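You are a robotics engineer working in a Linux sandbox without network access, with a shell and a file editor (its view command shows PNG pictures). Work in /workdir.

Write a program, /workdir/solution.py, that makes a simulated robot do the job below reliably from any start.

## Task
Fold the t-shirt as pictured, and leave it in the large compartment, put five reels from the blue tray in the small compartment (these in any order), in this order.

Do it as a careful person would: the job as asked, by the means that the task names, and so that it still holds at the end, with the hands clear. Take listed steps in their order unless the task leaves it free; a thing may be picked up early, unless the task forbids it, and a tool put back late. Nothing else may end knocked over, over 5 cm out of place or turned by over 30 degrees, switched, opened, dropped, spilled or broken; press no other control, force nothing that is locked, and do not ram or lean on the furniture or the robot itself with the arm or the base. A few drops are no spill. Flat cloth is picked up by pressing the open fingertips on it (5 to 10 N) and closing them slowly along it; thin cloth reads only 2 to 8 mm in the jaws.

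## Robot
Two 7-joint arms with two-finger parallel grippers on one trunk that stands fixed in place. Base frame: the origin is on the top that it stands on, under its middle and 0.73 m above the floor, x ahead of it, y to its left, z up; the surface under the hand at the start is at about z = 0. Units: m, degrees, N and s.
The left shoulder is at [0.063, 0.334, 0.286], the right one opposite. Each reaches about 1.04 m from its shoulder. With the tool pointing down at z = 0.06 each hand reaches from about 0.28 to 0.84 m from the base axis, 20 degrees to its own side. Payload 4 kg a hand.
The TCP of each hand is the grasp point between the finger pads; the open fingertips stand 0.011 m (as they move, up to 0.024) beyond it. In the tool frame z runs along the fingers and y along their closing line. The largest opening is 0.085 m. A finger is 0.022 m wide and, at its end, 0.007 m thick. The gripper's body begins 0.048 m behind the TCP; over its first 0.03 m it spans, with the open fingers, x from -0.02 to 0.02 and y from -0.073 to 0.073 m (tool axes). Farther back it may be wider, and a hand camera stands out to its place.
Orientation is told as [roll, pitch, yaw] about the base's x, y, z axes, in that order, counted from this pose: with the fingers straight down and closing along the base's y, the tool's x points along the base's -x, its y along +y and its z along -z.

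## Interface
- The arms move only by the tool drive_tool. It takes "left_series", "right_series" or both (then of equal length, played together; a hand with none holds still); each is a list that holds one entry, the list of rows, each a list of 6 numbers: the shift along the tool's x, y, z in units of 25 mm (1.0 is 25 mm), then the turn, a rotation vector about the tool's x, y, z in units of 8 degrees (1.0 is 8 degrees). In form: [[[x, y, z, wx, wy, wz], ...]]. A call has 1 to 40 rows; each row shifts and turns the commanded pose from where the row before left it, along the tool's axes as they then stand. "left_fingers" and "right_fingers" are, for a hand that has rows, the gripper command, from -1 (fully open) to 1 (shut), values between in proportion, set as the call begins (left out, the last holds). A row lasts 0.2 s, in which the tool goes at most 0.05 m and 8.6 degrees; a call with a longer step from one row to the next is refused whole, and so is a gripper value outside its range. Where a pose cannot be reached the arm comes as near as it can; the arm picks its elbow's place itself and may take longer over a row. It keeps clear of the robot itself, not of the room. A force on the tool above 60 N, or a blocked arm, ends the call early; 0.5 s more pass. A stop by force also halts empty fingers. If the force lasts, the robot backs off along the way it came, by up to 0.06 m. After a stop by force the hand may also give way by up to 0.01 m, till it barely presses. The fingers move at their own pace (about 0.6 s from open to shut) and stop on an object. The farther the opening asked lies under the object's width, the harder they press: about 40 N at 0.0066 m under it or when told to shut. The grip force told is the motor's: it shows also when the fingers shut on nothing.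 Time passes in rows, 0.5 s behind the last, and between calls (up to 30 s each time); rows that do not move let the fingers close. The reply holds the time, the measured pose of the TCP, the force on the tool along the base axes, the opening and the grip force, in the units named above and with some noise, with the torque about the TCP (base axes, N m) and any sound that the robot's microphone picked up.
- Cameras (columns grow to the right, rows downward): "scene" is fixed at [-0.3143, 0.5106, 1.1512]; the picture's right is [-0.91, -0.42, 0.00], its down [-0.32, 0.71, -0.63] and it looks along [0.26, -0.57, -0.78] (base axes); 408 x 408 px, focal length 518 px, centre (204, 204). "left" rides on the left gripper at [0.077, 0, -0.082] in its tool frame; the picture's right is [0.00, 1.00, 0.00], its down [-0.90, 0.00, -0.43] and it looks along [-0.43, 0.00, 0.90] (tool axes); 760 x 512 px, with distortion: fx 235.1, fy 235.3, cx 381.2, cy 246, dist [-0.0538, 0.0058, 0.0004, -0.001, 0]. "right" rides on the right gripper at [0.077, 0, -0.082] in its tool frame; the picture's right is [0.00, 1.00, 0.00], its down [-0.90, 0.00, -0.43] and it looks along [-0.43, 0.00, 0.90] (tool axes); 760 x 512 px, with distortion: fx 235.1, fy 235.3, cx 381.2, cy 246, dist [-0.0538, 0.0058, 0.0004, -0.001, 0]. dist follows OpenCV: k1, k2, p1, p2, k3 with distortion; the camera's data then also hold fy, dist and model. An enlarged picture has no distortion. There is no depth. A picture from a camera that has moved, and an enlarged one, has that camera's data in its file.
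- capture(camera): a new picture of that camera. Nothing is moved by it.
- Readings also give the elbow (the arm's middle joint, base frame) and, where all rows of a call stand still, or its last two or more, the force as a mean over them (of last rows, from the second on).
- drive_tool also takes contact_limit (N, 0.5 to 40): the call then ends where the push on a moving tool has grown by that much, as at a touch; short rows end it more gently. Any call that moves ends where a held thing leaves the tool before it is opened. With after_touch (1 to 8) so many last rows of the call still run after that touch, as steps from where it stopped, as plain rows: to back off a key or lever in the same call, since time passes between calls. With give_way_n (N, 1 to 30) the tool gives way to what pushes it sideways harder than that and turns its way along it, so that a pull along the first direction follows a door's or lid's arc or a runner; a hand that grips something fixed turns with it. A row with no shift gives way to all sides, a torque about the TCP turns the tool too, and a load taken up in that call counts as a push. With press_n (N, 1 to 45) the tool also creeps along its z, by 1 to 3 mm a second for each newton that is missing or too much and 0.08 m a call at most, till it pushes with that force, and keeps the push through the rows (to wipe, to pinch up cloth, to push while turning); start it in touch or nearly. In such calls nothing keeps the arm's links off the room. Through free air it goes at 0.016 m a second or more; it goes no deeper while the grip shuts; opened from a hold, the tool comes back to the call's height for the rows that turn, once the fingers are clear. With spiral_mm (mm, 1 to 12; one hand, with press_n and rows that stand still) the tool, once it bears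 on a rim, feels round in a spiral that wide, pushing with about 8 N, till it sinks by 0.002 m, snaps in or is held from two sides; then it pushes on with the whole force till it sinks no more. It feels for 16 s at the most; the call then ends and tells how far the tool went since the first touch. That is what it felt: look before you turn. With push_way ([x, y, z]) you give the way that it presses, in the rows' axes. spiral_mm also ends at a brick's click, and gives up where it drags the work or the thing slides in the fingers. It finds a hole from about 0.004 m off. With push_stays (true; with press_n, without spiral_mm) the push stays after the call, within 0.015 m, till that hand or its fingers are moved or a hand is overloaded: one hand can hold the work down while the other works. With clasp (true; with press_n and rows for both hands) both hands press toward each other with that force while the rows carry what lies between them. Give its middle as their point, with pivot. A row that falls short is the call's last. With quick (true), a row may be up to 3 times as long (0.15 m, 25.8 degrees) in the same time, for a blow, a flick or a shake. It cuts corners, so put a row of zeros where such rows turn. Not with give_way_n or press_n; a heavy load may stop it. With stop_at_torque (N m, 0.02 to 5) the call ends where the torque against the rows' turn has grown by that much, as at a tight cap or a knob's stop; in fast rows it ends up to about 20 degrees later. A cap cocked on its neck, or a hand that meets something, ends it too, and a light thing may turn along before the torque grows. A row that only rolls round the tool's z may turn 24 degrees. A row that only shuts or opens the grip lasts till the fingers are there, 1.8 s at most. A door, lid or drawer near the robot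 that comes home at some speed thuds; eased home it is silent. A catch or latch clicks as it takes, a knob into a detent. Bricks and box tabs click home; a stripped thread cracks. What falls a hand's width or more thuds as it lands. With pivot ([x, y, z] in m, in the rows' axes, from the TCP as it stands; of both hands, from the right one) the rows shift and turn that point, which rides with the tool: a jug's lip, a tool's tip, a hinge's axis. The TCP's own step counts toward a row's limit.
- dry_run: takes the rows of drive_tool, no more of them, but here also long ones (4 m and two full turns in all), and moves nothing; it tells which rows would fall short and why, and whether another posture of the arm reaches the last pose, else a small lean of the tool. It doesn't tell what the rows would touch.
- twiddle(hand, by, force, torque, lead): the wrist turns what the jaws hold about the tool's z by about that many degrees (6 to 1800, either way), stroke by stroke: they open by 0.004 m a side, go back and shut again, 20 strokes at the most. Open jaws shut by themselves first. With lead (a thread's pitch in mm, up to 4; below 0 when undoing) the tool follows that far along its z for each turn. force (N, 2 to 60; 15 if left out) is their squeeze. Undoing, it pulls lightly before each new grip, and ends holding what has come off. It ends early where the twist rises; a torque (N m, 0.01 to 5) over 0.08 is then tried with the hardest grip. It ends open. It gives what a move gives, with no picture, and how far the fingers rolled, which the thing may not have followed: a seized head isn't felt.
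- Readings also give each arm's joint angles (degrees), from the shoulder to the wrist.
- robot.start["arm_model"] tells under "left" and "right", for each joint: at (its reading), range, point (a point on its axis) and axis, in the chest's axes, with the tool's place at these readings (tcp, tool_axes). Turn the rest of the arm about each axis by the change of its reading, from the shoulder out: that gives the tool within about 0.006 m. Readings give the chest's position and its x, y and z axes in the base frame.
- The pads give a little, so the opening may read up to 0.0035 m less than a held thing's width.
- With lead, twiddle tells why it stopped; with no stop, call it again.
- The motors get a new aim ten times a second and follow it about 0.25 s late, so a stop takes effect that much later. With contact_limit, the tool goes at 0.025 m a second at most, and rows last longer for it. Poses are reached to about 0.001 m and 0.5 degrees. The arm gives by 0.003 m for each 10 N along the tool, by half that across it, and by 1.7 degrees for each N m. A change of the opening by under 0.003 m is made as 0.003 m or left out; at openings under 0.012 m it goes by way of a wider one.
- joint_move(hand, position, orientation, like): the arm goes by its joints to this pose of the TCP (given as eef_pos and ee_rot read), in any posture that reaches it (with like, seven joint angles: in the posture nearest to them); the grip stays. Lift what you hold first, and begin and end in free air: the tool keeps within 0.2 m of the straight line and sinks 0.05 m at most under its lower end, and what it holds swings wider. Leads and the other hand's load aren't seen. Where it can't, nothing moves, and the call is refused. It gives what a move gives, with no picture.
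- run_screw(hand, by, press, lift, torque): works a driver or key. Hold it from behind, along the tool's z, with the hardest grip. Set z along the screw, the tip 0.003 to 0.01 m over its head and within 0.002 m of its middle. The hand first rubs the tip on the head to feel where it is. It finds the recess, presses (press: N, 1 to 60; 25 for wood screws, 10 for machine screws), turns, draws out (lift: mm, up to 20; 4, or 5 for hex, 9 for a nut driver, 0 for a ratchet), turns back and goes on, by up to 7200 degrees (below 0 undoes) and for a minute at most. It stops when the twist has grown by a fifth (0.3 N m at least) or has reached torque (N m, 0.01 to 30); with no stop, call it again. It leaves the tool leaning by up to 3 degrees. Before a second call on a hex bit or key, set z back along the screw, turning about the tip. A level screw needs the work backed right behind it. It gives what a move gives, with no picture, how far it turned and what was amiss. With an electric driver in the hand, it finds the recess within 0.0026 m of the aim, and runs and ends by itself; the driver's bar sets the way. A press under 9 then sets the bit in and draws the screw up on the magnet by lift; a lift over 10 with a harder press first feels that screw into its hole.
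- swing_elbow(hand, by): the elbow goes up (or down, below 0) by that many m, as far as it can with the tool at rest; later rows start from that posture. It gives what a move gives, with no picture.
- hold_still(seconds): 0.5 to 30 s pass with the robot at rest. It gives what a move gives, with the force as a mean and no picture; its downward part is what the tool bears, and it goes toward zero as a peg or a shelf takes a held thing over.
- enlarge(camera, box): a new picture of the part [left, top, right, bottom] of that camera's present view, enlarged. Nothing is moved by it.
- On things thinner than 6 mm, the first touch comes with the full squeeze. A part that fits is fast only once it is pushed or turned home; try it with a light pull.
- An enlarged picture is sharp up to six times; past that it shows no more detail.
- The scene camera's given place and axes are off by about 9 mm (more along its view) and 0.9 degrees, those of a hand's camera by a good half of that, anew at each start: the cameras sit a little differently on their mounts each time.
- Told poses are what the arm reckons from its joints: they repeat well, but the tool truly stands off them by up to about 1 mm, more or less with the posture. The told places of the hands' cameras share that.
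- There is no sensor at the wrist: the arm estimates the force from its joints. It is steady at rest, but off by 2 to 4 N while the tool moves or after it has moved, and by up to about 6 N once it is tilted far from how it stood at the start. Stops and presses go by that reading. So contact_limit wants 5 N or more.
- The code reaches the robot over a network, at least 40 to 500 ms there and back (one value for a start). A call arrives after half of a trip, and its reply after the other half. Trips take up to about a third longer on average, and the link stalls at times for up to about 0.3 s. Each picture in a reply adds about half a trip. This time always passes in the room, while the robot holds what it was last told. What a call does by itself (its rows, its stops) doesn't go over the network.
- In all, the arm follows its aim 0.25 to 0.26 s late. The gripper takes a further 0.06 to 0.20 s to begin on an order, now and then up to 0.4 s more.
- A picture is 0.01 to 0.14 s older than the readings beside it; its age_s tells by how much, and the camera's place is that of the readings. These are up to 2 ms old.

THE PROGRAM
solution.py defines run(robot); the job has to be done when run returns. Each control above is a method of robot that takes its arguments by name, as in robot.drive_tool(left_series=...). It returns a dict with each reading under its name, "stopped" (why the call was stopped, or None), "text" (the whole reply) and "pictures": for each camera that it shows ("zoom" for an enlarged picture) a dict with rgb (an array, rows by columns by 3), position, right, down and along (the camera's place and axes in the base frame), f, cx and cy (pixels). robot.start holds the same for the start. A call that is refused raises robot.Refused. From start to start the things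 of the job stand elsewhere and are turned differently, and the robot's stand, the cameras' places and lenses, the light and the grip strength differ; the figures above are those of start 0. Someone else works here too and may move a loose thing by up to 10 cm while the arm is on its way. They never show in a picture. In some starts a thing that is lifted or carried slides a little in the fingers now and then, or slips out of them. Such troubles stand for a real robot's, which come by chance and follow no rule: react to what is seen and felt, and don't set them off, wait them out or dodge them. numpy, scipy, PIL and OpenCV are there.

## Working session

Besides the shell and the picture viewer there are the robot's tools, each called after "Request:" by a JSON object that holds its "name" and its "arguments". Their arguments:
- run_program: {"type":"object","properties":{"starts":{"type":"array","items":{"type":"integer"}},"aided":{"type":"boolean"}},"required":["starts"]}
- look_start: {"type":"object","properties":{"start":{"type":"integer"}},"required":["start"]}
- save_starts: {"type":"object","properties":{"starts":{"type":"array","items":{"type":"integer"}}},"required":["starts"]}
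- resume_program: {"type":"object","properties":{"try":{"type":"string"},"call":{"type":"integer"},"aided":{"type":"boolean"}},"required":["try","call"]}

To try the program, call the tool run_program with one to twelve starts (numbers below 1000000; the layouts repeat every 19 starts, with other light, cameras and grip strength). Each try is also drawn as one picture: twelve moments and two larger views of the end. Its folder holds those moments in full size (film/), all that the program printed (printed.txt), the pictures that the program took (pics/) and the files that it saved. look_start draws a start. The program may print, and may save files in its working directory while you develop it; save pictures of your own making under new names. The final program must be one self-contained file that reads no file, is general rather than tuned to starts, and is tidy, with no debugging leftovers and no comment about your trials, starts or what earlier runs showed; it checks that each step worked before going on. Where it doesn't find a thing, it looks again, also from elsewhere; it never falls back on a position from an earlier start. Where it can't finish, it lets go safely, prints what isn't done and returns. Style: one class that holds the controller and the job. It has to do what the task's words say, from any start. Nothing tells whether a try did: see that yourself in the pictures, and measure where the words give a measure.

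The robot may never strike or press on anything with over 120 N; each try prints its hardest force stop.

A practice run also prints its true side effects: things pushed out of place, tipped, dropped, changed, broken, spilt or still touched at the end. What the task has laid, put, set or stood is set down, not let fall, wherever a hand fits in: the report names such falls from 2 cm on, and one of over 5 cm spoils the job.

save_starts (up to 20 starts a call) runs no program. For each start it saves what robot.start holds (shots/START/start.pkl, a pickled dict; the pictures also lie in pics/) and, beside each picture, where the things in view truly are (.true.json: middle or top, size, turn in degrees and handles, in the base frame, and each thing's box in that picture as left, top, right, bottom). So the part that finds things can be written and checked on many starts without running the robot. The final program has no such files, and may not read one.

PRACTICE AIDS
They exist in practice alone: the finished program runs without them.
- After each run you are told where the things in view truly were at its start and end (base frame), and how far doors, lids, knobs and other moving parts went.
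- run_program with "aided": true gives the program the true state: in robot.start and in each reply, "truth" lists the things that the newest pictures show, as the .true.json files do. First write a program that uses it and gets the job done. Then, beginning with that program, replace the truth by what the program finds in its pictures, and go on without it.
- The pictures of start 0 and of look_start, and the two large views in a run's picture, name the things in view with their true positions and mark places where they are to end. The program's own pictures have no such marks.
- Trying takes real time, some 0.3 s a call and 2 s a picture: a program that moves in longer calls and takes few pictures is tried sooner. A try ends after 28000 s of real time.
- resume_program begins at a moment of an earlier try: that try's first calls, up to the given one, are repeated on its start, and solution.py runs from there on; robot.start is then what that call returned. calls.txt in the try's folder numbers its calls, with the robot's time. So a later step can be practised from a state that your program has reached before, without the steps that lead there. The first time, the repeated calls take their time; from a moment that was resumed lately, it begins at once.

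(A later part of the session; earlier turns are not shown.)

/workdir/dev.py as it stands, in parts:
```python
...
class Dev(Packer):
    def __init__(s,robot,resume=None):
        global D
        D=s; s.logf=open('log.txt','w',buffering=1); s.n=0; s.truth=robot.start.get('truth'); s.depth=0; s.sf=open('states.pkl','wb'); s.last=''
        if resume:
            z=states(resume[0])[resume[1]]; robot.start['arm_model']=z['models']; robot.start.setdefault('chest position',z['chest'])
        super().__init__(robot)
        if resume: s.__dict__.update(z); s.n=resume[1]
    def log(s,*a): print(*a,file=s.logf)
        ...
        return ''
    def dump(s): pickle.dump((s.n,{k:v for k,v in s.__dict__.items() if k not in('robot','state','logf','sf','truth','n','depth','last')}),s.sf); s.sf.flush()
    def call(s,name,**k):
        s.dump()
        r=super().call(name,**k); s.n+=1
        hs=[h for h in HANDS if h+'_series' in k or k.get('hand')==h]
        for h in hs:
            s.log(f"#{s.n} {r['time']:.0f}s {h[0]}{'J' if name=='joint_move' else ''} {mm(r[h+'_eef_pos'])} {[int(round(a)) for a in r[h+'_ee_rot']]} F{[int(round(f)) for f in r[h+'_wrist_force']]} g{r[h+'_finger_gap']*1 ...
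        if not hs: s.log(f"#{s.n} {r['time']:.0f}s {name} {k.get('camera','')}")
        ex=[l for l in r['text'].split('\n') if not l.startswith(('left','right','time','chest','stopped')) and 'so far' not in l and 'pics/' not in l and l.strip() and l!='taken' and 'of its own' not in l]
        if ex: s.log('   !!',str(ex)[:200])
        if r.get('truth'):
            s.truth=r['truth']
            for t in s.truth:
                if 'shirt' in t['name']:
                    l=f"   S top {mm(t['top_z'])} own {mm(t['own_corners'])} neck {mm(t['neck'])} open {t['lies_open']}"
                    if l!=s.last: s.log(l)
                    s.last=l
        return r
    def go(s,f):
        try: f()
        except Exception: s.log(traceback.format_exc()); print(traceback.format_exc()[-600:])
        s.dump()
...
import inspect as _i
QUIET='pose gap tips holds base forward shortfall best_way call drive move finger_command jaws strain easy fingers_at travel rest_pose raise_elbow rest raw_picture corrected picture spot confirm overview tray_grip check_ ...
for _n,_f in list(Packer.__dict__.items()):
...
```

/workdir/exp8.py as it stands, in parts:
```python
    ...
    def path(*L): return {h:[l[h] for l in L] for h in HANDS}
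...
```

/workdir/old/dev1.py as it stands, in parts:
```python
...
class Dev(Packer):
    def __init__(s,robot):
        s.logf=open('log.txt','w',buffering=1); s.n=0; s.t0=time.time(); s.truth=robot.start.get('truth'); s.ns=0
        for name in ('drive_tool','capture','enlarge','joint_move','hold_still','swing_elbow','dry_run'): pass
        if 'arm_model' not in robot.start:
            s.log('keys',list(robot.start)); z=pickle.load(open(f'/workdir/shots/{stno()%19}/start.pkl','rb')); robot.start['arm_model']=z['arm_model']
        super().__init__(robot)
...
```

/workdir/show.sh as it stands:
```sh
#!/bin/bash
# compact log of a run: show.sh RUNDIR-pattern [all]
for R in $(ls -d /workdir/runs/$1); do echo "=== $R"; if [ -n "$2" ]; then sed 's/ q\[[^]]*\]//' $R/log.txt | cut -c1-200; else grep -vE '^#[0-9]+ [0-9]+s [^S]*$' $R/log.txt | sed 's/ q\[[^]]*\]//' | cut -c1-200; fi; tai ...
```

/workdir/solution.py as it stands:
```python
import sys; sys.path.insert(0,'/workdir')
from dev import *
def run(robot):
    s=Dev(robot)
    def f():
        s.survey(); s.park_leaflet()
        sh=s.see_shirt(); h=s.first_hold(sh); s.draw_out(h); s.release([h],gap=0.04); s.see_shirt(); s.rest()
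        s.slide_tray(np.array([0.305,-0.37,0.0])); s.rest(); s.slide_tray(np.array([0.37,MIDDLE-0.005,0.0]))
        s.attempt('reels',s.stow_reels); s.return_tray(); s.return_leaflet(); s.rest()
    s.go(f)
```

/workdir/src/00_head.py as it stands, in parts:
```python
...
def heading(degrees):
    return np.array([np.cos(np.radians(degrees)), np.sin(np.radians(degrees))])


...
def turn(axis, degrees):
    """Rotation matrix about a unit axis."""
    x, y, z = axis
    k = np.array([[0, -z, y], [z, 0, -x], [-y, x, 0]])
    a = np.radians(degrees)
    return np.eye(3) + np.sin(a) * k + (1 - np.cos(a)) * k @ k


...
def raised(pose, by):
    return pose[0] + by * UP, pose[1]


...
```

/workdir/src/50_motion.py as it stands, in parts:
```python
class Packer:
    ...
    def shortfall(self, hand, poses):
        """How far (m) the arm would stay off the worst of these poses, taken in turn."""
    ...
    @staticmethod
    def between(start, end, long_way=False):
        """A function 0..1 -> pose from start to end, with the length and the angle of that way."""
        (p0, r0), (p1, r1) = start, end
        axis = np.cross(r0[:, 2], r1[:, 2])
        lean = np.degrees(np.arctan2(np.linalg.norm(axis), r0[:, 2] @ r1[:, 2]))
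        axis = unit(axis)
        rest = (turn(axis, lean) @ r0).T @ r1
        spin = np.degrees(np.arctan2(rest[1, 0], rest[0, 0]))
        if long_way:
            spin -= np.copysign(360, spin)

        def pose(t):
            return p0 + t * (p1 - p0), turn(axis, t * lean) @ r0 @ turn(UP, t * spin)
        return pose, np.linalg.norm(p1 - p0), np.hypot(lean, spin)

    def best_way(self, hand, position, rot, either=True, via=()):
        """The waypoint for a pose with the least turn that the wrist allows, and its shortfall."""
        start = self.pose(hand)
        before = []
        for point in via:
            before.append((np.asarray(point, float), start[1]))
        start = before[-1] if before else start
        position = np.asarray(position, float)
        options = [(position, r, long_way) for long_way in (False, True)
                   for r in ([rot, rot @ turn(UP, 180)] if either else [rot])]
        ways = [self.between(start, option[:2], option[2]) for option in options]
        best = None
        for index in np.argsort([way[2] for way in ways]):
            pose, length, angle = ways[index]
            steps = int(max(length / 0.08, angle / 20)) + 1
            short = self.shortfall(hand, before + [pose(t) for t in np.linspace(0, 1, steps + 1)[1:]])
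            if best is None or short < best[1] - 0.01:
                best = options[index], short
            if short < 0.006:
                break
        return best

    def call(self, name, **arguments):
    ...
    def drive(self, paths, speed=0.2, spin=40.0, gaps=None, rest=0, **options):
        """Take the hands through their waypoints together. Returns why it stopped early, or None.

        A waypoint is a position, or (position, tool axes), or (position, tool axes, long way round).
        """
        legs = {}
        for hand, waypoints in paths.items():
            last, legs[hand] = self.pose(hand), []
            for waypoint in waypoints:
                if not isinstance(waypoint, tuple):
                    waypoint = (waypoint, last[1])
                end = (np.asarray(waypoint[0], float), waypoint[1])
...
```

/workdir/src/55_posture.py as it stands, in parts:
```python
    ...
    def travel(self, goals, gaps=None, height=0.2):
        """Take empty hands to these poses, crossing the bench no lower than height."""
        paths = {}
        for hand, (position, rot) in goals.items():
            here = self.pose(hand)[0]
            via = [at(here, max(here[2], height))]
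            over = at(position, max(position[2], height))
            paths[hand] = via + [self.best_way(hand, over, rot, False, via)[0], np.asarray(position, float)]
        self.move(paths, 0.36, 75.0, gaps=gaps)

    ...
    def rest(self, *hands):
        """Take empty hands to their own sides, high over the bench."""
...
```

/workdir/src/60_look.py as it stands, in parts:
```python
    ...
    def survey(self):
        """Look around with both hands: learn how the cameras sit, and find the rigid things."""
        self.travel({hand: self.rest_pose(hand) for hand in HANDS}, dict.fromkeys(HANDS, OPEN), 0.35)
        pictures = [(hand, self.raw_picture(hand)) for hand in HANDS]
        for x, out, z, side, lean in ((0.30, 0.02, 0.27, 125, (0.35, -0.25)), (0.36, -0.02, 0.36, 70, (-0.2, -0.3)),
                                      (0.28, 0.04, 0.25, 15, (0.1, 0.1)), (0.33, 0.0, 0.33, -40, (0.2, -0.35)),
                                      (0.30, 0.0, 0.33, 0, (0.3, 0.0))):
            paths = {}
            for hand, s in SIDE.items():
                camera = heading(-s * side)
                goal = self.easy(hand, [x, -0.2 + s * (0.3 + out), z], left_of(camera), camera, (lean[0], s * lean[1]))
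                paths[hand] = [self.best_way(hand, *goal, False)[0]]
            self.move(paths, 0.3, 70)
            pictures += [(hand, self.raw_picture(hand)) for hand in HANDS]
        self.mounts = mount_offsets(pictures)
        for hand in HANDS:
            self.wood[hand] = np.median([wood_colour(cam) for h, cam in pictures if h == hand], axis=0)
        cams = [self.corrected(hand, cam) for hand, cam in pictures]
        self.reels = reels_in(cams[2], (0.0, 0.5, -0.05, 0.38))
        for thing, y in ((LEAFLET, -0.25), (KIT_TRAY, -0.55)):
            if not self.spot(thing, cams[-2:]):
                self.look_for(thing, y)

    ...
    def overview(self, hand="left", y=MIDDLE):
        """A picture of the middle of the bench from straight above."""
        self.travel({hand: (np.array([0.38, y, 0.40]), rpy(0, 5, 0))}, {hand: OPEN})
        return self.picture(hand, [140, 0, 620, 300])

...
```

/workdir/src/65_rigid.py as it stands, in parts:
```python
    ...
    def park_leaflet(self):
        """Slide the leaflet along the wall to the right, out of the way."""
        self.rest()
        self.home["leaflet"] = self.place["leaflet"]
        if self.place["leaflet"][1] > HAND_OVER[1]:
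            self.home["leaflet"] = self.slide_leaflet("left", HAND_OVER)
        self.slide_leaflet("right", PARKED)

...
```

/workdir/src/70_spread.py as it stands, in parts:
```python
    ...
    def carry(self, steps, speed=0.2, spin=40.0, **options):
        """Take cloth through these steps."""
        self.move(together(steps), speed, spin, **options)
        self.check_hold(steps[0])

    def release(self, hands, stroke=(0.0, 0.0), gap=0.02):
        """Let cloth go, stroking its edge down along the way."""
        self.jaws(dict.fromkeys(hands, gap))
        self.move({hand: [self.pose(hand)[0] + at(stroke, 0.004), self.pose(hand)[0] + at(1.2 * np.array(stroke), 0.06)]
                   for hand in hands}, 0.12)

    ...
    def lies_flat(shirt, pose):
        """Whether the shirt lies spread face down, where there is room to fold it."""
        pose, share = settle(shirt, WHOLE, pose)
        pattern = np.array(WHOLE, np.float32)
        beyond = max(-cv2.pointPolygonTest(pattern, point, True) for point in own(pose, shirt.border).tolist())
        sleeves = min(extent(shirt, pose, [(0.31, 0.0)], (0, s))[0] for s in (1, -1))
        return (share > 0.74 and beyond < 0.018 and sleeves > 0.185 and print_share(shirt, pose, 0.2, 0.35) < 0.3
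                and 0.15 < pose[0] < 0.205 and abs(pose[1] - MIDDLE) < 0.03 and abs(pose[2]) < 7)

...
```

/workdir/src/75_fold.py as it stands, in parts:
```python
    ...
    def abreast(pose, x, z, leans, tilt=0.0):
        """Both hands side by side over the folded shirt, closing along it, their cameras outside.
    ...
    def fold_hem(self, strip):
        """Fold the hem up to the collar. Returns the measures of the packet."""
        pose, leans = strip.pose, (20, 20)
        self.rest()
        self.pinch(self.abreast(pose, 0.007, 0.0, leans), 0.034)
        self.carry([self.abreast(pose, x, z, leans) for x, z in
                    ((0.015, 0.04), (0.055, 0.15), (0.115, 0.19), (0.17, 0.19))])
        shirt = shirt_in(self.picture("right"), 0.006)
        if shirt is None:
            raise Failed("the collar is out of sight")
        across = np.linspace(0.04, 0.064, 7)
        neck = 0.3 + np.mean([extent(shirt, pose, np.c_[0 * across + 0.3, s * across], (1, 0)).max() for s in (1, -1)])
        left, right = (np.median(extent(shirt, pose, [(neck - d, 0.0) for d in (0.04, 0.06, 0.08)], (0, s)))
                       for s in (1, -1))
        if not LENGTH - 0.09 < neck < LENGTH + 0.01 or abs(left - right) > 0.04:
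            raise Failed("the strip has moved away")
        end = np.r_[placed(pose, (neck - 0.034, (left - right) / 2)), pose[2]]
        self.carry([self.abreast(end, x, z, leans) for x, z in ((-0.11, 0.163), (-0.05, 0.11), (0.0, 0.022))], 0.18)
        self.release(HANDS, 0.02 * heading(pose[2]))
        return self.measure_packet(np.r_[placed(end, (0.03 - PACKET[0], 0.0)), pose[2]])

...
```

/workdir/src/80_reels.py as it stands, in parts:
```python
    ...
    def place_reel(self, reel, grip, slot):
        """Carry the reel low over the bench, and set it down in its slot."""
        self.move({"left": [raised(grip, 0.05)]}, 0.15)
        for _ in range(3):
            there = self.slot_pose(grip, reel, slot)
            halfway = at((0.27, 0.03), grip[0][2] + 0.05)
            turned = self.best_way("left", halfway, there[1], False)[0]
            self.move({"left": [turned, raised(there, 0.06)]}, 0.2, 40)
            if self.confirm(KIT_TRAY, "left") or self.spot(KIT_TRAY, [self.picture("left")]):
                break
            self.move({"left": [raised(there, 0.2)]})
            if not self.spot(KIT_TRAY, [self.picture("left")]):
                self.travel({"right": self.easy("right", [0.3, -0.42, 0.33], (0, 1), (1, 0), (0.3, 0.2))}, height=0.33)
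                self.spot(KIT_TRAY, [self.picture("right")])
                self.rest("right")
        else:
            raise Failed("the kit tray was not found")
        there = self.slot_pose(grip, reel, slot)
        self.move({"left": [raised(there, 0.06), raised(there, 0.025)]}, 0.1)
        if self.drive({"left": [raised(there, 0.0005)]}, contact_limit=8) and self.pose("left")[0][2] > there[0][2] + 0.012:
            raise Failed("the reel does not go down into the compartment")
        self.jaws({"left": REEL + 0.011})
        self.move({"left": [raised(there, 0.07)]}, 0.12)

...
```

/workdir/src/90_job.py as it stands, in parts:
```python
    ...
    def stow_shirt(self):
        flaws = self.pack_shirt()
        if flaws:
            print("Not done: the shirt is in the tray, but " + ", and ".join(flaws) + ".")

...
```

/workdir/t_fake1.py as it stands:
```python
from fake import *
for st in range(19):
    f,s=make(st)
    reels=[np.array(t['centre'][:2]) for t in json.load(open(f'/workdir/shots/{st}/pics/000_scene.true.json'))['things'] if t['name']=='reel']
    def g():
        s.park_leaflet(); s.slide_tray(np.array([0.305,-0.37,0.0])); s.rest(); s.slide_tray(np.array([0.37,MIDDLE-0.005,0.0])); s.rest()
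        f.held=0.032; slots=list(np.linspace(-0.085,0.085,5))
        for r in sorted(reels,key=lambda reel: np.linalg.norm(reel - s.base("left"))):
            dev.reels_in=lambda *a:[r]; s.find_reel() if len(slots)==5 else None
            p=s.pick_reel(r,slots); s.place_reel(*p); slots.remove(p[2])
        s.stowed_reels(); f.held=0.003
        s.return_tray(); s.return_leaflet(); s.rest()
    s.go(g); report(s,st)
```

```bash
cd /workdir && grep -n "^#4[5-7]\|^#5[5-7]" runs/019_start0/log.txt | cut -c1-150; cat runs/011_start0/solution.py; sed 's/ q\[[^]]*\]//' runs/011_start0/log.txt | cut -c1-170 | tail -42
```

```text
85:#45 82s r [330,-519,329] [0,0,0] F[0,1,1] g50.0 q[5,2,43,100,-1,77,-141] 
87:#46 84s l [381,-150,398] [0,5,0] F[2,0,1] g85.3 q[53,47,-6,17,0,118,122] 
88:#47 84s enlarge left
109:#55 101s l [332,169,330] [0,0,0] F[-1,0,2] g40.5 q[64,0,34,102,0,77,149] 
110:#56 106s l [380,-150,400] [0,5,0] F[1,0,2] g84.8 q[52,47,-6,17,0,118,122] 
111:#57 106s enlarge left
import sys; sys.path.insert(0,'/workdir')
from dev import *
from exp4 import Z
def run(robot):
    s=Z(robot)
    s.travel({'left':s.rest_pose('left')}); s.raise_elbow('left')
    gap=0.034; bite=0.024
    E={'left':np.array([0.162,-0.073]),'right':np.array([0.157,-0.211])}
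    c=np.array([1.0,0.0])
    P={'left':s.tippose('left',E['left']+c*(bite-gap/2),0,c,(0,1),(0,-0.33)),'right':s.tippose('right',E['right']+c*(bite-gap/2),0,c,(0,-1),(0,-0.25))}
    s.pin(P,gap,dz=0.001)
    path={h:[] for h in P}
    for h in P:
        L=np.array([0.37,-0.14+SIDE[h]*0.068]); r=0.37-0.16-bite+0.01
        for a in np.linspace(0,180,11)[1:]:
            t=np.radians(a); xy=L-c*r*np.cos(t); z=0.004+r*np.sin(t)*0.8+0.018*a/180
            R=turn([0,1,0],-max(0,a-90)/90*0)@P[h][1]
            path[h].append((at(xy,z)-0.024*R[:,2],R))
    s.drive(path,speed=0.18,gaps={h:0 for h in P})
    for h in P: s.cap(h)
    s.drive({h:[s.pose(h)[0]+[0.012,0,0.004]] for h in P},gaps={h:0.03 for h in P},speed=0.03)
    s.look('half')
    s.travel({'left':(np.array([0.42,0.12,0.1]),tool([0,-1,-0.55],[1,0,0])@turn(UP,180) if tool([0,-1,-0.55],[1,0,0])[2,0]<0 else tool([0,-1,-0.55],[1,0,0]))})
    s.snap('side',s.cap('left',[230,60,530,300])['rgb'])
#1 [156.5 +3.1 re4] l [0.33,0.17,0.331] [0,0,0] F[-0.5,0.2,1.7] g0.0853 0 
#2 [163.7 +7.2 re12] l [0.168,-0.065,0.052] [0,-19,-90] F[0.2,-2.8,-0.6] g0.0344 0 
#2 [163.7 +7.2 re12] r [0.164,-0.202,0.05] [0,23,90] F[-0.5,-0.3,-0.2] g0.034 0 
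#3 [165.0 +1.3 re8] l [0.17,-0.065,0.028] [0,-20,-90] F[0.6,-0.1,8.8] g0.0349 1 
#3 [165.0 +1.3 re8] r [0.164,-0.202,0.028] [0,23,90] F[-2.0,0.2,12.8] g0.0344 2 
#4 [166.8 +1.8 re16] l [0.171,-0.066,0.029] [0,-20,-90] F[3.9,-1.2,14.7] g0.0032 40 
#4 [166.8 +1.8 re16] r [0.165,-0.201,0.029] [0,23,90] F[2.1,1.3,21.8] g0.0032 40 
#5 [171.0 +4.2 re32] l [0.562,-0.064,0.037] [0,-19,-90] F[1.1,-2.9,2.1] g0.0028 40 
#5 [171.0 +4.2 re32] r [0.566,-0.198,0.036] [0,23,90] F[-1.2,-0.3,3.4] g0.0028 39 
#6   shirt {corners: [[0.382,-0.05,0.028],[0.392,-0.236,0.024],[0.573,-0.223,0.006],[0.57,-0.043,0.021]],top_z: 0.045,own_corners: [[0.566,-0.188,0.033],[0.564,-0.093,0.0
#7   shirt {corners: [[0.382,-0.05,0.028],[0.392,-0.236,0.024],[0.573,-0.223,0.006],[0.57,-0.043,0.021]],top_z: 0.045,own_corners: [[0.566,-0.188,0.033],[0.564,-0.093,0.0
#8 [172.5 +1.5 re9] l [0.574,-0.064,0.041] [0,-19,-90] F[1.1,-1.4,0.3] g0.03 0 
#8 [172.5 +1.5 re9] r [0.577,-0.198,0.039] [0,23,90] F[-4.8,0.1,2.7] g0.03 0 
#9 [173.5 +1.0 re6] l [0.574,-0.064,0.111] [0,-19,-90] F[3.2,-0.9,1.0] g0.03 0 
#9 [173.5 +1.0 re6] r [0.577,-0.198,0.109] [0,23,90] F[-1.3,2.3,-0.7] g0.03 0 
#10 [178.5 +5.0 re12] l [0.33,0.17,0.33] [0,0,0] F[0.3,-1.5,1.0] g0.03 0 
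#10 [178.5 +5.0 re12] r [0.33,-0.52,0.33] [0,0,0] F[-0.9,-0.8,0.4] g0.03 0 
#11 [182.5 +4.0 re4] l [0.382,-0.141,0.399] [0,5,0] F[-0.3,-0.5,-0.1] g0.0853 0 
#12   shirt {corners: [[0.378,-0.05,0.024],[0.385,-0.236,0.022],[0.602,-0.218,0.015],[0.59,-0.051,0.004]],top_z: 0.043,own_corners: [[0.594,-0.173,0.009],[0.591,-0.096,0.
#13   shirt {corners: [[0.378,-0.05,0.024],[0.385,-0.236,0.022],[0.602,-0.218,0.015],[0.59,-0.051,0.004]],top_z: 0.043,own_corners: [[0.594,-0.173,0.009],[0.591,-0.096,0.
#14 [186.0 +3.5 re5] l [0.422,0.119,0.099] [0,62,90] F[2.6,-1.0,1.2] g0.0853 0 
#15   shirt {corners: [[0.378,-0.05,0.024],[0.385,-0.236,0.022],[0.602,-0.218,0.015],[0.59,-0.051,0.004]],top_z: 0.043,own_corners: [[0.594,-0.173,0.009],[0.591,-0.096,0.
```

```bash
cd /workdir && ls -l --time-style=full-iso runs/019_start0/pics/*.png runs/019_start0/*.* | awk '{print substr($7,1,8), $9}' | sed 's#runs/019_start0/##' | sort | awk 'NR%3==0' | tr '\n' ' '; nproc; uptime
```

```text
00:00:00 pics/000_left.png 00:00:00 pics/002_left.png 00:00:00 pics/007_right.png 00:00:00 pics/013_left.png 00:00:00 pics/017_right.png 00:00:00 pics/029_left.png 00:00:00 pics/052_right.png 00:00:00 pics/073_zoom.png 00:00:00 pics/090_right.png 00:00:00 pics/106_left.png 00:00:00 pics/126_left.png 00:00:00 pics/147_left.png 00:00:00 pics/167_left.png 00:00:00 pics/187_right.png 00:00:00 pics/204_left.png 08:24:25 printed.txt 08:38:12 log.txt 2
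 08:40:46 up  3:17,  0 users,  load average: 0.16, 0.07, 0.06
```

```bash
cd /workdir && python3 - <<'E'
def sub(p,a,b,n=1):
    s=open(p).read(); assert s.count(a)>=1,(p,a); open(p,'w').write(s.replace(a,b))
p='src/50_motion.py'
sub(p,"def between(start, end, long_way=False):","def between(start, end, turns=0):")
sub(p,"""        spin = np.degrees(np.arctan2(rest[1, 0], rest[0, 0]))
        if long_way:
            spin -= np.copysign(360, spin)
""","""        spin = np.degrees(np.arctan2(rest[1, 0], rest[0, 0])) + 360 * turns
""")
sub(p,'''    def best_way(self, hand, position, rot, either=True, via=()):
        """The waypoint for a pose with the least turn that the wrist allows, and its shortfall."""
        start = self.pose(hand)
        before = []
        for point in via:
            before.append((np.asarray(point, float), start[1]))
        start = before[-1] if before else start
        position = np.asarray(position, float)
        options = [(position, r, long_way) for long_way in (False, True)
                   for r in ([rot, rot @ turn(UP, 180)] if either else [rot])]
        ways = [self.between(start, option[:2], option[2]) for option in options]
        best = None
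        for index in np.argsort([way[2] for way in ways]):
            pose, length, angle = ways[index]
            steps = int(max(length / 0.08, angle / 20)) + 1
            short = self.shortfall(hand, before + [pose(t) for t in np.linspace(0, 1, steps + 1)[1:]])
            if best is None or short < best[1] - 0.01:
                best = options[index], short
            if short < 0.006:
                break
        return best
''','''    def way_round(self, hand, start, end):
        """The waypoint for the pose end, with the hand rolling the way that its wrist allows."""
        ways = {turns: self.between(start, end, turns) for turns in (0, 1, -1)}
        best = None
        for turns in sorted(ways, key=lambda k: ways[k][2]):
            pose, length, angle = ways[turns]
            short = self.shortfall(hand, map(pose, np.linspace(0, 1, int(max(length / 0.08, angle / 20)) + 2)))
            if best is None or short < best[1] - 0.01:
                best = turns, short
            if short < 0.006:
                break
        return (*end, best[0])
''')
sub(p,"(position, tool axes, long way round)","(position, tool axes, whole turns on the way)")
p='src/55_posture.py'
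sub(p,"""            here = self.pose(hand)[0]
            via = [at(here, max(here[2], height))]
            over = at(position, max(position[2], height))
            paths[hand] = via + [self.best_way(hand, over, rot, False, via)[0], np.asarray(position, float)]
""","""            lifted = raised(self.pose(hand), max(height - self.pose(hand)[0][2], 0.0))
            over = at(position, max(position[2], height)), rot
            paths[hand] = [lifted, self.way_round(hand, lifted, over), position]
""")
sub('src/60_look.py',"[self.best_way(hand, *goal, False)[0]]","[self.way_round(hand, self.pose(hand), goal)]")
sub('src/80_reels.py','''self.best_way("left", halfway, there[1], False)[0]''','''self.way_round("left", self.pose("left"), (halfway, there[1]))''')
sub('src/60_look.py',"np.array([0.38, y, 0.40])","np.array([0.375, y, 0.39])")
p='src/75_fold.py'
sub(p,"""        self.carry([self.abreast(end, x, z, leans) for x, z in ((-0.11, 0.163), (-0.05, 0.11), (0.0, 0.022))], 0.18)
        self.release(HANDS, 0.02 * heading(pose[2]))""","""        self.carry([self.abreast(end, x, z, leans, tilt) for x, z, tilt in
                    ((-0.11, 0.163, 5), (-0.05, 0.11, 12), (0.0, 0.022, 18))], 0.18)
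        self.release(HANDS, 0.016 * heading(pose[2]))""")
sub('src/70_spread.py',"0.15 < pose[0] < 0.205","0.145 < pose[0] < 0.19")
sub('dev.py','''s.log(f"#{s.n} {r['time']:.0f}s {h[0]}''','''s.log(f"#{s.n} {r['time']:.0f}s/{time.time()-s.t0:.0f} {h[0]}''')
sub('dev.py',"s.n=0; s.truth","s.n=0; s.t0=time.time(); s.truth")
sub('dev.py',"'depth','last')","'depth','last','t0')")
sub('dev.py',"best_way","way_round")
sub('show.sh',"[0-9]+s [^S]*","[0-9/s]+ [^S]*")
E
python3 t_fake2.py 2>&1 | cut -c1-250; python3 t_fake1.py 2>&1 | grep -v "slide_leaflet.*SHORT right" | cut -c1-260 | grep -v '^  [0-9]*s$' | tr '\n' '~' | sed 's/~  /\n  /g; s/~/ /g' | head -30
```

```text
shake 48s
shake1 31s
hem 19s
sleeves 16s
angle 90.0
swap 39s
sides 54s
[]
['its print is not on top']
fold hem
  120s
  >> pinch @1 2s {left:([0.184,-0.075,0.02 | #2 6s/0 r [184,-209,53] [0,20,90] F[0,0,0] g34.0 q[56,29,-6,140,24,30, |    !! ['SHORT right 0.006']
[ 0.17815454 -0.149997   -0.00176615]
spread 4s
0 1 2 3 4 5 6 7 8
  >> slide_leaflet @132 177s left [0.356,- | #142 193s/3 l [269,149,247] [67,57,165] F[0,0,0] g50.0 q[-26,35,9,145, |    !! ['SHORT left 0.036']
  >> slide_leaflet @132 177s left [0.356,- | #143 196s/3 l [330,170,330] [0,0,0] F[0,0,0] g50.0 q[9,1,-21,100,0,77, |    !! ['SHORT left 0.018'] 9 10 11 12 13 14 15 16 17 18 
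```

```bash
cd /workdir && cat > exp12.py <<'E'
import sys; sys.path.insert(0,'/workdir')
import dev
from dev import *
dev.PATIENCE=300
def run(robot):
    s=Dev(robot)
    def f():
        s.survey(); s.park_leaflet(); s.stow_shirt()
    s.go(f)
E
cp exp12.py solution.py
```

```text
(no output)
```

Request:
{"name": "run_program", "arguments": {"starts": [0,3,8,16], "aided": true}}

```text
start 0: the program ran to its end; ended at 344 s after 131 calls; force stops 0; side effects: none; picture: runs/020_start0/film.png
truly, at the start (base frame, m): pink t-shirt middle [0.192, -0.151, 0.032], its own corners (two of the hem, then the upper outer ends) [[0.113, -0.155, 0.001], [0.185, -0.146, 0.001], [0.241, -0.249, 0.001], [0.137, -0.074, 0.001]], the middle of its top edge [0.276, -0.173, 0.005], 21% lying open; reel middle [0.089, 0.185, 0.015], turned 173.0 degrees; small compartment top [0.011, -0.583, 0.004], turned -92.0 degrees; reel middle [0.053, 0.12, 0.015], turned 148.0 degrees; reel middle [0.159, 0.183, 0.015], turned -137.0 degrees; reel middle [0.192, 0.116, 0.015], turned -112.0 degrees; reel middle [0.122, 0.118, 0.015], turned -162.0 degrees; folding leaflet middle [0.509, -0.284, 0.133], turned -86.0 degrees; kit tray middle [0.148, -0.587, 0.011], turned -92.0 degrees
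truly, at the end (base frame, m): large compartment top [0.187, -0.588, 0.004], turned -92.0 degrees; pink t-shirt middle [0.363, -0.169, 0.005], its own corners (two of the hem, then the upper outer ends) [[0.13, -0.284, 0.002], [0.162, 0.019, 0.006], [0.518, 0.0, 0.001], [0.466, -0.317, 0.003]], the middle of its top edge [0.557, -0.2, 0.002], 90% lying open; reel middle [0.089, 0.185, 0.015], turned 173.0 degrees; small compartment top [0.011, -0.583, 0.004], turned -92.0 degrees; reel middle [0.053, 0.12, 0.015], turned 148.0 degrees; reel middle [0.159, 0.183, 0.015], turned -137.0 degrees; reel middle [0.192, 0.116, 0.015], turned -112.0 degrees; reel middle [0.122, 0.118, 0.015], turned -162.0 degrees; blue tray middle [0.123, 0.151, 0.005], turned -92.0 degrees; kit tray middle [0.148, -0.587, 0.011], turned -92.0 degrees
Traceback (most recent call last):
  File "/workdir/dev.py", line 144, in go
    try: f()
         ~^^
  File "solution.py", line 8, in f
    s.survey(); s.park_leaflet(); s.stow_shirt()
                                  ~~~~~~~~~~~~^^
  File "/workdir/dev.py", line 152, in g
    r=f(s,*a,**k)
  File "built", line 1475, in stow_shirt
  File "/workdir/dev.py", line 152, in g
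    r=f(s,*a,**k)
  File "built", line 1271, in pack_shirt
  File "/workdir/dev.py", line 152, in g
    r=f(s,*a,**k)
  File "built", line 1122, in spread
dev.Failed: the shirt would not lie flat

start 3: the program ran to its end; ended at 185 s after 63 calls; force stops 0; side effects: none; picture: runs/020_start3/film.png
truly, at the start (base frame, m): large compartment top [0.233, -0.529, 0.004], turned -82.0 degrees; pink t-shirt middle [0.186, -0.169, 0.032], its own corners (two of the hem, then the upper outer ends) [[0.265, -0.164, 0.001], [0.193, -0.174, 0.001], [0.137, -0.071, 0.001], [0.241, -0.246, 0.001]], the middle of its top edge [0.102, -0.147, 0.005], 20% lying open; reel middle [0.061, 0.152, 0.015], turned 136.0 degrees; reel middle [0.11, 0.208, 0.015], turned 161.0 degrees; reel middle [0.177, 0.191, 0.015], turned -149.0 degrees; reel middle [0.195, 0.119, 0.015], turned -124.0 degrees; reel middle [0.128, 0.135, 0.015], turned -174.0 degrees; folding leaflet middle [0.525, -0.19, 0.133], turned -88.0 degrees; kit tray middle [0.194, -0.535, 0.011], turned -82.0 degrees; blue tray middle [0.136, 0.167, 0.005], turned -104.0 degrees
truly, at the end (base frame, m): large compartment top [0.233, -0.529, 0.004], turned -82.0 degrees; pink t-shirt middle [0.186, -0.169, 0.032], its own corners (two of the hem, then the upper outer ends) [[0.265, -0.164, 0.001], [0.193, -0.174, 0.001], [0.137, -0.071, 0.001], [0.241, -0.246, 0.001]], the middle of its top edge [0.102, -0.147, 0.005], 20% lying open; reel middle [0.061, 0.152, 0.015], turned 136.0 degrees; small compartment top [0.058, -0.555, 0.004], turned -82.0 degrees; reel middle [0.11, 0.208, 0.015], turned 161.0 degrees; reel middle [0.177, 0.191, 0.015], turned -149.0 degrees; reel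 middle [0.195, 0.119, 0.015], turned -124.0 degrees; reel middle [0.128, 0.135, 0.015], turned -174.0 degrees; folding leaflet middle [0.547, -0.538, 0.133], turned -90.0 degrees; kit tray middle [0.194, -0.535, 0.011], turned -82.0 degrees; blue tray middle [0.136, 0.167, 0.005], turned -104.0 degrees
Traceback (most recent call last):
  File "/workdir/dev.py", line 144, in go
    try: f()
         ~^^
  File "solution.py", line 8, in f
    s.survey(); s.park_leaflet(); s.stow_shirt()
                ~~~~~~~~~~~~~~^^
  File "/workdir/dev.py", line 152, in g
    r=f(s,*a,**k)
  File "built", line 874, in park_leaflet
  File "/workdir/dev.py", line 152, in g
    r=f(s,*a,**k)
  File "built", line 842, in slide_leaflet
  File "built", line 823, in approach
dev.Failed: the leaflet is not where it was seen

start 8: the program ran to its end; ended at 152 s after 60 calls; force stops 0; side effects: none; picture: runs/020_start8/film.png
truly, at the start (base frame, m): large compartment top [0.233, -0.558, 0.004], turned -93.0 degrees; pink t-shirt middle [0.186, -0.169, 0.032], its own corners (two of the hem, then the upper outer ends) [[0.265, -0.165, 0.001], [0.193, -0.174, 0.001], [0.137, -0.071, 0.001], [0.241, -0.246, 0.001]], the middle of its top edge [0.102, -0.147, 0.005], 20% lying open; reel middle [0.091, 0.098, 0.015], turned 149.0 degrees; small compartment top [0.057, -0.549, 0.004], turned -93.0 degrees; reel middle [0.23, 0.095, 0.015], turned -111.0 degrees; reel middle [0.127, 0.163, 0.015], turned 174.0 degrees; reel middle [0.196, 0.162, 0.015], turned -136.0 degrees; reel middle [0.16, 0.096, 0.015], turned -161.0 degrees; folding leaflet middle [0.45, -0.158, 0.133], turned -78.0 degrees; blue tray middle [0.161, 0.129, 0.005], turned -91.0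 degrees; kit tray middle [0.194, -0.556, 0.011], turned -93.0 degrees
truly, at the end (base frame, m): large compartment top [0.233, -0.558, 0.004], turned -93.0 degrees; pink t-shirt middle [0.186, -0.169, 0.032], its own corners (two of the hem, then the upper outer ends) [[0.265, -0.165, 0.001], [0.193, -0.174, 0.001], [0.137, -0.071, 0.001], [0.241, -0.246, 0.001]], the middle of its top edge [0.102, -0.147, 0.005], 20% lying open; reel middle [0.091, 0.098, 0.015], turned 149.0 degrees; small compartment top [0.057, -0.549, 0.004], turned -93.0 degrees; reel middle [0.23, 0.095, 0.015], turned -111.0 degrees; reel middle [0.127, 0.163, 0.015], turned 174.0 degrees; reel middle [0.196, 0.162, 0.015], turned -136.0 degrees; reel middle [0.16, 0.096, 0.015], turned -161.0 degrees; folding leaflet middle [0.546, -0.541, 0.133], turned -90.0 degrees; kit tray middle [0.194, -0.556, 0.011], turned -93.0 degrees; blue tray middle [0.161, 0.129, 0.005], turned -91.0 degrees
Traceback (most recent call last):
  File "/workdir/dev.py", line 144, in go
    try: f()
         ~^^
  File "solution.py", line 8, in f
    s.survey(); s.park_leaflet(); s.stow_shirt()
                ~~~~~~~~~~~~~~^^
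  File "/workdir/dev.py", line 152, in g
    r=f(s,*a,**k)
  File "built", line 874, in park_leaflet
  File "/workdir/dev.py", line 152, in g
    r=f(s,*a,**k)
  File "built", line 842, in slide_leaflet
  File "built", line 823, in approach
dev.Failed: the leaflet is not where it was seen

start 16: the program ran to its end; ended at 167 s after 62 calls; force stops 0; side effects: none; picture: runs/020_start16/film.png
truly, at the start (base frame, m): large compartment top [0.199, -0.579, 0.004], turned -86.0 degrees; pink t-shirt middle [0.192, -0.151, 0.032], its own corners (two of the hem, then the upper outer ends) [[0.113, -0.155, 0.001], [0.185, -0.146, 0.001], [0.241, -0.249, 0.001], [0.137, -0.074, 0.001]], the middle of its top edge [0.276, -0.173, 0.005], 21% lying open; reel middle [0.072, 0.128, 0.015], turned 148.0 degrees; small compartment top [0.024, -0.592, 0.004], turned -86.0 degrees; reel middle [0.109, 0.193, 0.015], turned 173.0 degrees; reel middle [0.141, 0.126, 0.015], turned -162.0 degrees; reel middle [0.178, 0.191, 0.015], turned -137.0 degrees; reel middle [0.21, 0.123, 0.015], turned -112.0 degrees; folding leaflet middle [0.506, -0.32, 0.133], turned -102.0 degrees
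truly, at the end (base frame, m): large compartment top [0.199, -0.579, 0.004], turned -86.0 degrees; pink t-shirt middle [0.192, -0.151, 0.032], its own corners (two of the hem, then the upper outer ends) [[0.113, -0.155, 0.001], [0.185, -0.146, 0.001], [0.241, -0.249, 0.001], [0.137, -0.074, 0.001]], the middle of its top edge [0.276, -0.173, 0.005], 21% lying open; small compartment top [0.024, -0.592, 0.004], turned -86.0 degrees; reel middle [0.109, 0.193, 0.015], turned 173.0 degrees; reel middle [0.141, 0.126, 0.015], turned -162.0 degrees; reel middle [0.178, 0.191, 0.015], turned -137.0 degrees; reel middle [0.21, 0.123, 0.015], turned -112.0 degrees; folding leaflet middle [0.549, -0.538, 0.133], turned -89.0 degrees; kit tray middle [0.16, -0.582, 0.011], turned -86.0 degrees; blue tray middle [0.142, 0.159, 0.005], turned -92.0 degrees
Traceback (most recent call last):
  File "/workdir/dev.py", line 144, in go
    try: f()
         ~^^
  File "solution.py", line 8, in f
    s.survey(); s.park_leaflet(); s.stow_shirt()
                ~~~~~~~~~~~~~~^^
  File "/workdir/dev.py", line 152, in g
    r=f(s,*a,**k)
  File "built", line 874, in park_leaflet
  File "/workdir/dev.py", line 152, in g
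    r=f(s,*a,**k)
  File "built", line 842, in slide_leaflet
  File "built", line 823, in approach
dev.Failed: the leaflet is not where it was seen
```

```bash
cd /workdir && ./show.sh 020_start3 all | sed -n '/park_leaflet/,/Traceback/p' | cut -c1-130 | head -50; ./show.sh 020_start0 | sed -n '/stow_shirt/,/Traceback/p' | grep -v "^   S top" | cut -c1-170
```

```text
> park_leaflet @18 18s 
#19 27s/68 l [330,171,330] [0,0,0] F[0,-1,4] g85.1 
#19 27s/68 r [330,-520,330] [0,0,0] F[-1,-1,2] g85.1 
#20 34s/78 lJ [330,170,330] [0,0,0] F[0,1,1] g85.1 
#21 39s/86 rJ [330,-520,330] [0,0,0] F[0,-1,1] g85.1 
>> slide_leaflet @21 39s left [0.448,-0.540,0.000]
#22 42s/92 l [441,130,127] [68,57,155] F[0,0,3] g50.5 
#23 42s capture left
   refine leaflet [0.427,-0.194,1.474] -> [0.424,-0.194,1.378] true [0.429,-0.193,2.000]
#24 44s/95 l [473,61,92] [67,57,155] F[0,2,2] g50.5 
#25 46s/98 l [466,12,82] [67,57,155] F[0,2,4] g50.5 
#26 47s/101 l [466,12,82] [67,57,154] F[0,2,4] g2.6 
#27 52s/112 l [495,-334,82] [67,57,153] F[-1,2,3] g2.6 
#28 54s/116 l [495,-335,82] [67,57,153] F[-1,3,3] g50.2 
#29 55s/118 l [469,-218,127] [67,57,154] F[-1,0,4] g50.2 
#30 55s capture left
   refine leaflet [0.448,-0.539,-0.057] -> [0.446,-0.540,0.020] true [0.451,-0.538,0.000]
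#31 57s/122 l [429,-217,247] [68,57,154] F[-2,0,3] g50.2 
#32 60s/127 l [332,171,330] [0,0,0] F[-1,1,2] g50.2 
<< slide_leaflet [0.424,-0.194,1.378]
>> slide_leaflet @32 60s right [0.448,-0.970,0.000]
#33 63s/132 r [468,-218,129] [67,57,153] F[-5,-1,3] g50.2 
#34 63s capture right
   refine leaflet [0.446,-0.540,0.020] -> None true [0.451,-0.538,0.000]
>>> look_for @34 63s leaflet -0.540
#35 66s/138 r [330,-521,330] [0,0,0] F[-1,1,1] g50.2 
#36 70s/142 rJ [330,-521,329] [0,0,0] F[-1,0,2] g50.2 
#37 74s/148 r [300,-539,330] [0,18,-180] F[0,1,1] g85.1 
#38 74s capture right
   search leaflet ([0.440,-0.540,0.000],0.909)
   refine leaflet [0.440,-0.540,0.000] -> [0.448,-0.537,-0.029] true [0.451,-0.538,0.000]
#39 78s/155 r [330,-520,331] [0,0,0] F[-3,-1,2] g85.1 
#40 94s/181 rJ [331,-520,330] [0,0,0] F[-1,-2,1] g85.1 
#41 98s/187 r [471,-216,128] [68,58,154] F[-4,-2,2] g50.5 
#42 98s capture right
   refine leaflet [0.448,-0.537,-0.029] -> None true [0.451,-0.538,0.000]
>>> look_for @42 98s leaflet -0.537
#43 101s/193 r [329,-523,329] [0,0,0] F[-2,-1,1] g50.2 
#44 104s/199 rJ [329,-523,328] [0,0,0] F[-2,0,2] g50.2 
#45 108s/206 r [300,-536,330] [0,17,-180] F[0,0,2] g85.1 
#46 108s capture right
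   search leaflet ([0.440,-0.540,0.000],0.909)
   refine leaflet [0.440,-0.540,0.000] -> [0.448,-0.537,-0.097] true [0.451,-0.538,0.000]
#47 113s/215 r [330,-520,331] [0,0,0] F[-3,1,0] g85.1 
#48 116s/221 r [470,-215,127] [68,57,154] F[-6,0,4] g50.2 
#49 116s capture right
   refine leaflet [0.448,-0.537,-0.097] -> None true [0.451,-0.538,0.000]
>>> look_for @49 116s leaflet -0.537
#50 120s/230 r [329,-520,328] [0,0,0] F[-2,0,2] g50.2 
#51 124s/237 rJ [329,-520,328] [0,0,0] F[-2,0,1] g50.2 
> stow_shirt @43 78s 
>> pack_shirt @43 78s 
>>> spread @43 78s 
   shirt s045.jpg mid[190,-155] area 0.029 print 0.00
   match 4 [0.085,-0.206,-11.082] 0.40
   match 12 [0.423,0.094,-154.062] 0.35
   match 12 [-0.037,-0.418,59.294] 0.33
>>>> shake_out @45 80s shirt
>>>>> first_hold @45 80s shirt
>>>>>> pinch @45 80s {left:([0.266,-0.212,0.024],<(3, 3)>)} 0.040 0.180
<<<<< first_hold left
>>>>> draw_out @48 90s left
   shirt s052.jpg mid[473,135] area 0.060 print 0.00
>>>>> pinch @52 103s {right:([0.455,-0.033,0.024],<(3, 3)>)} 0.036
>>>>> draw_out @58 114s right
   shirt s062.jpg mid[495,-289] area 0.059 print 0.00
>>>>> pinch @62 123s {left:([0.482,-0.069,0.024],<(3, 3)>)} 0.036
>>>>> lay_between @65 130s 
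   shirt s072.jpg mid[507,-186] area 0.050 print 0.00
   match 4 [0.563,-0.182,-178.535] 0.63
   match 12 [0.158,-0.102,-29.943] 0.45
   match 12 [0.856,-0.182,-167.611] 0.52
>>>> shake_out @72 152s shirt
>>>>> first_hold @72 152s shirt
>>>>>> pinch @72 152s {left:([0.562,0.060,0.024],<(3, 3)>)} 0.040 0.180
<<<<< first_hold left
>>>>> draw_out @75 159s left
   shirt s079.jpg mid[492,70] area 0.055 print 0.00
>>>>> pinch @79 172s {right:([0.430,-0.134,0.024],<(3, 3)>)} 0.036
>>>>> lay_between @82 178s 
   shirt s089.jpg mid[443,-158] area 0.091 print 0.95
   match 4 [0.551,-0.112,-174.085] 0.70
   match 12 [0.667,-0.320,136.263] 0.90
   match 12 [0.665,-0.324,135.606] 0.59
>>>> take_sleeves @89 200s shirt [0.667,-0.320,136.263] 1
   tip guess[265,-277] -> [266,-284]
   tip guess[606,80] -> [575,91]
>>>>> pinch @90 204s {left:([0.566,0.076,0.024],<(3, 3)>),right:([0.279,-0.267,0.024],<(3, 3)>)} 0.036
>>>> lay_between @93 213s 
   shirt s099.jpg mid[423,-162] area 0.104 print 0.00
   match 4 [0.265,-0.147,-4.163] 0.97
   settle 17 [0.265,-0.148,-3.386] 0.55
   match 12 [0.662,-0.267,148.260] 0.53
   match 12 [0.675,-0.081,-155.703] 0.53
>>>> lay_by_hem @99 228s shirt [0.265,-0.147,-4.163]
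>>>>> take_hem @99 228s shirt [0.265,-0.147,-4.163]
   tip guess[277,12] -> [280,9]
   tip guess[254,-307] -> [266,-309]
>>>>>> pinch @99 228s {left:([0.289,-0.007,0.024],<(3, 3)>),right:([0.278,-0.287,0.023],<(3, 3)>)}
>>>>> swap_hem @102 241s ({left:([0.290,-0.008,0.154],<(3, 3)>),right:([0.278,-0.294,0.154],<(3, 3)>)},{left:([0.409,-0.005,0.489],<(3, 3)>),right:([0.410,-0.293,0.489],<
   shirt s109.jpg mid[407,-145] area 0.082 print 0.00
   settle 4 [0.407,-0.019,-90.192] 1.00
>>>>>> take_hem @110 268s shirt [0.407,-0.019,-90.192] 0.045
   tip guess[247,-19] -> [248,-25]
   tip guess[567,-20] -> [568,-20]
>>>>>>> pinch @110 268s {left:([0.263,-0.035,0.024],<(3, 3)>),right:([0.553,-0.030,0.024],<(3, 3)>)}
   shirt s115.jpg mid[479,-99] area 0.058 print 0.99
>>>>> swap_hem @115 290s ({left:([0.369,-0.005,0.203],<(3, 3)>),right:([0.370,-0.296,0.203],<(3, 3)>)},{left:([0.409,-0.002,0.489],<(3, 3)>),right:([0.410,-0.296,0.489],<
   shirt s122.jpg mid[411,-138] area 0.084 print 0.43
   settle 4 [0.409,-0.011,-92.631] 0.96
>>>>>> take_hem @123 316s shirt [0.409,-0.011,-92.631] 0.045
   tip guess[249,-3] -> [251,1]
   tip guess[569,-18] -> [573,-22]
>>>>>>> pinch @123 316s {left:([0.266,-0.010,0.024],<(3, 3)>),right:([0.558,-0.031,0.024],<(3, 3)>)}
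   shirt s128.jpg mid[475,-89] area 0.066 print 0.00
<<< spread FAILED @131 the shirt would not lie flat
<< pack_shirt FAILED @131 the shirt would not lie flat
< stow_shirt FAILED @131 the shirt would not lie flat
Traceback (most recent call last):
  File "/workdir/dev.py", line 152, in g
    r=f(s,*a,**k)
  File "built", line 1475, in stow_shirt
  File "/workdir/dev.py", line 152, in g
    r=f(s,*a,**k)
  File "built", line 1271, in pack_shirt
  File "/workdir/dev.py", line 152, in g
    r=f(s,*a,**k)
  File "built", line 1122, in spread
dev.Failed: the shirt would not lie flat

  File "/workdir/dev.py", line 152, in g
    r=f(s,*a,**k)
  File "built", line 1122, in spread
dev.Failed: the shirt would not lie flat
```

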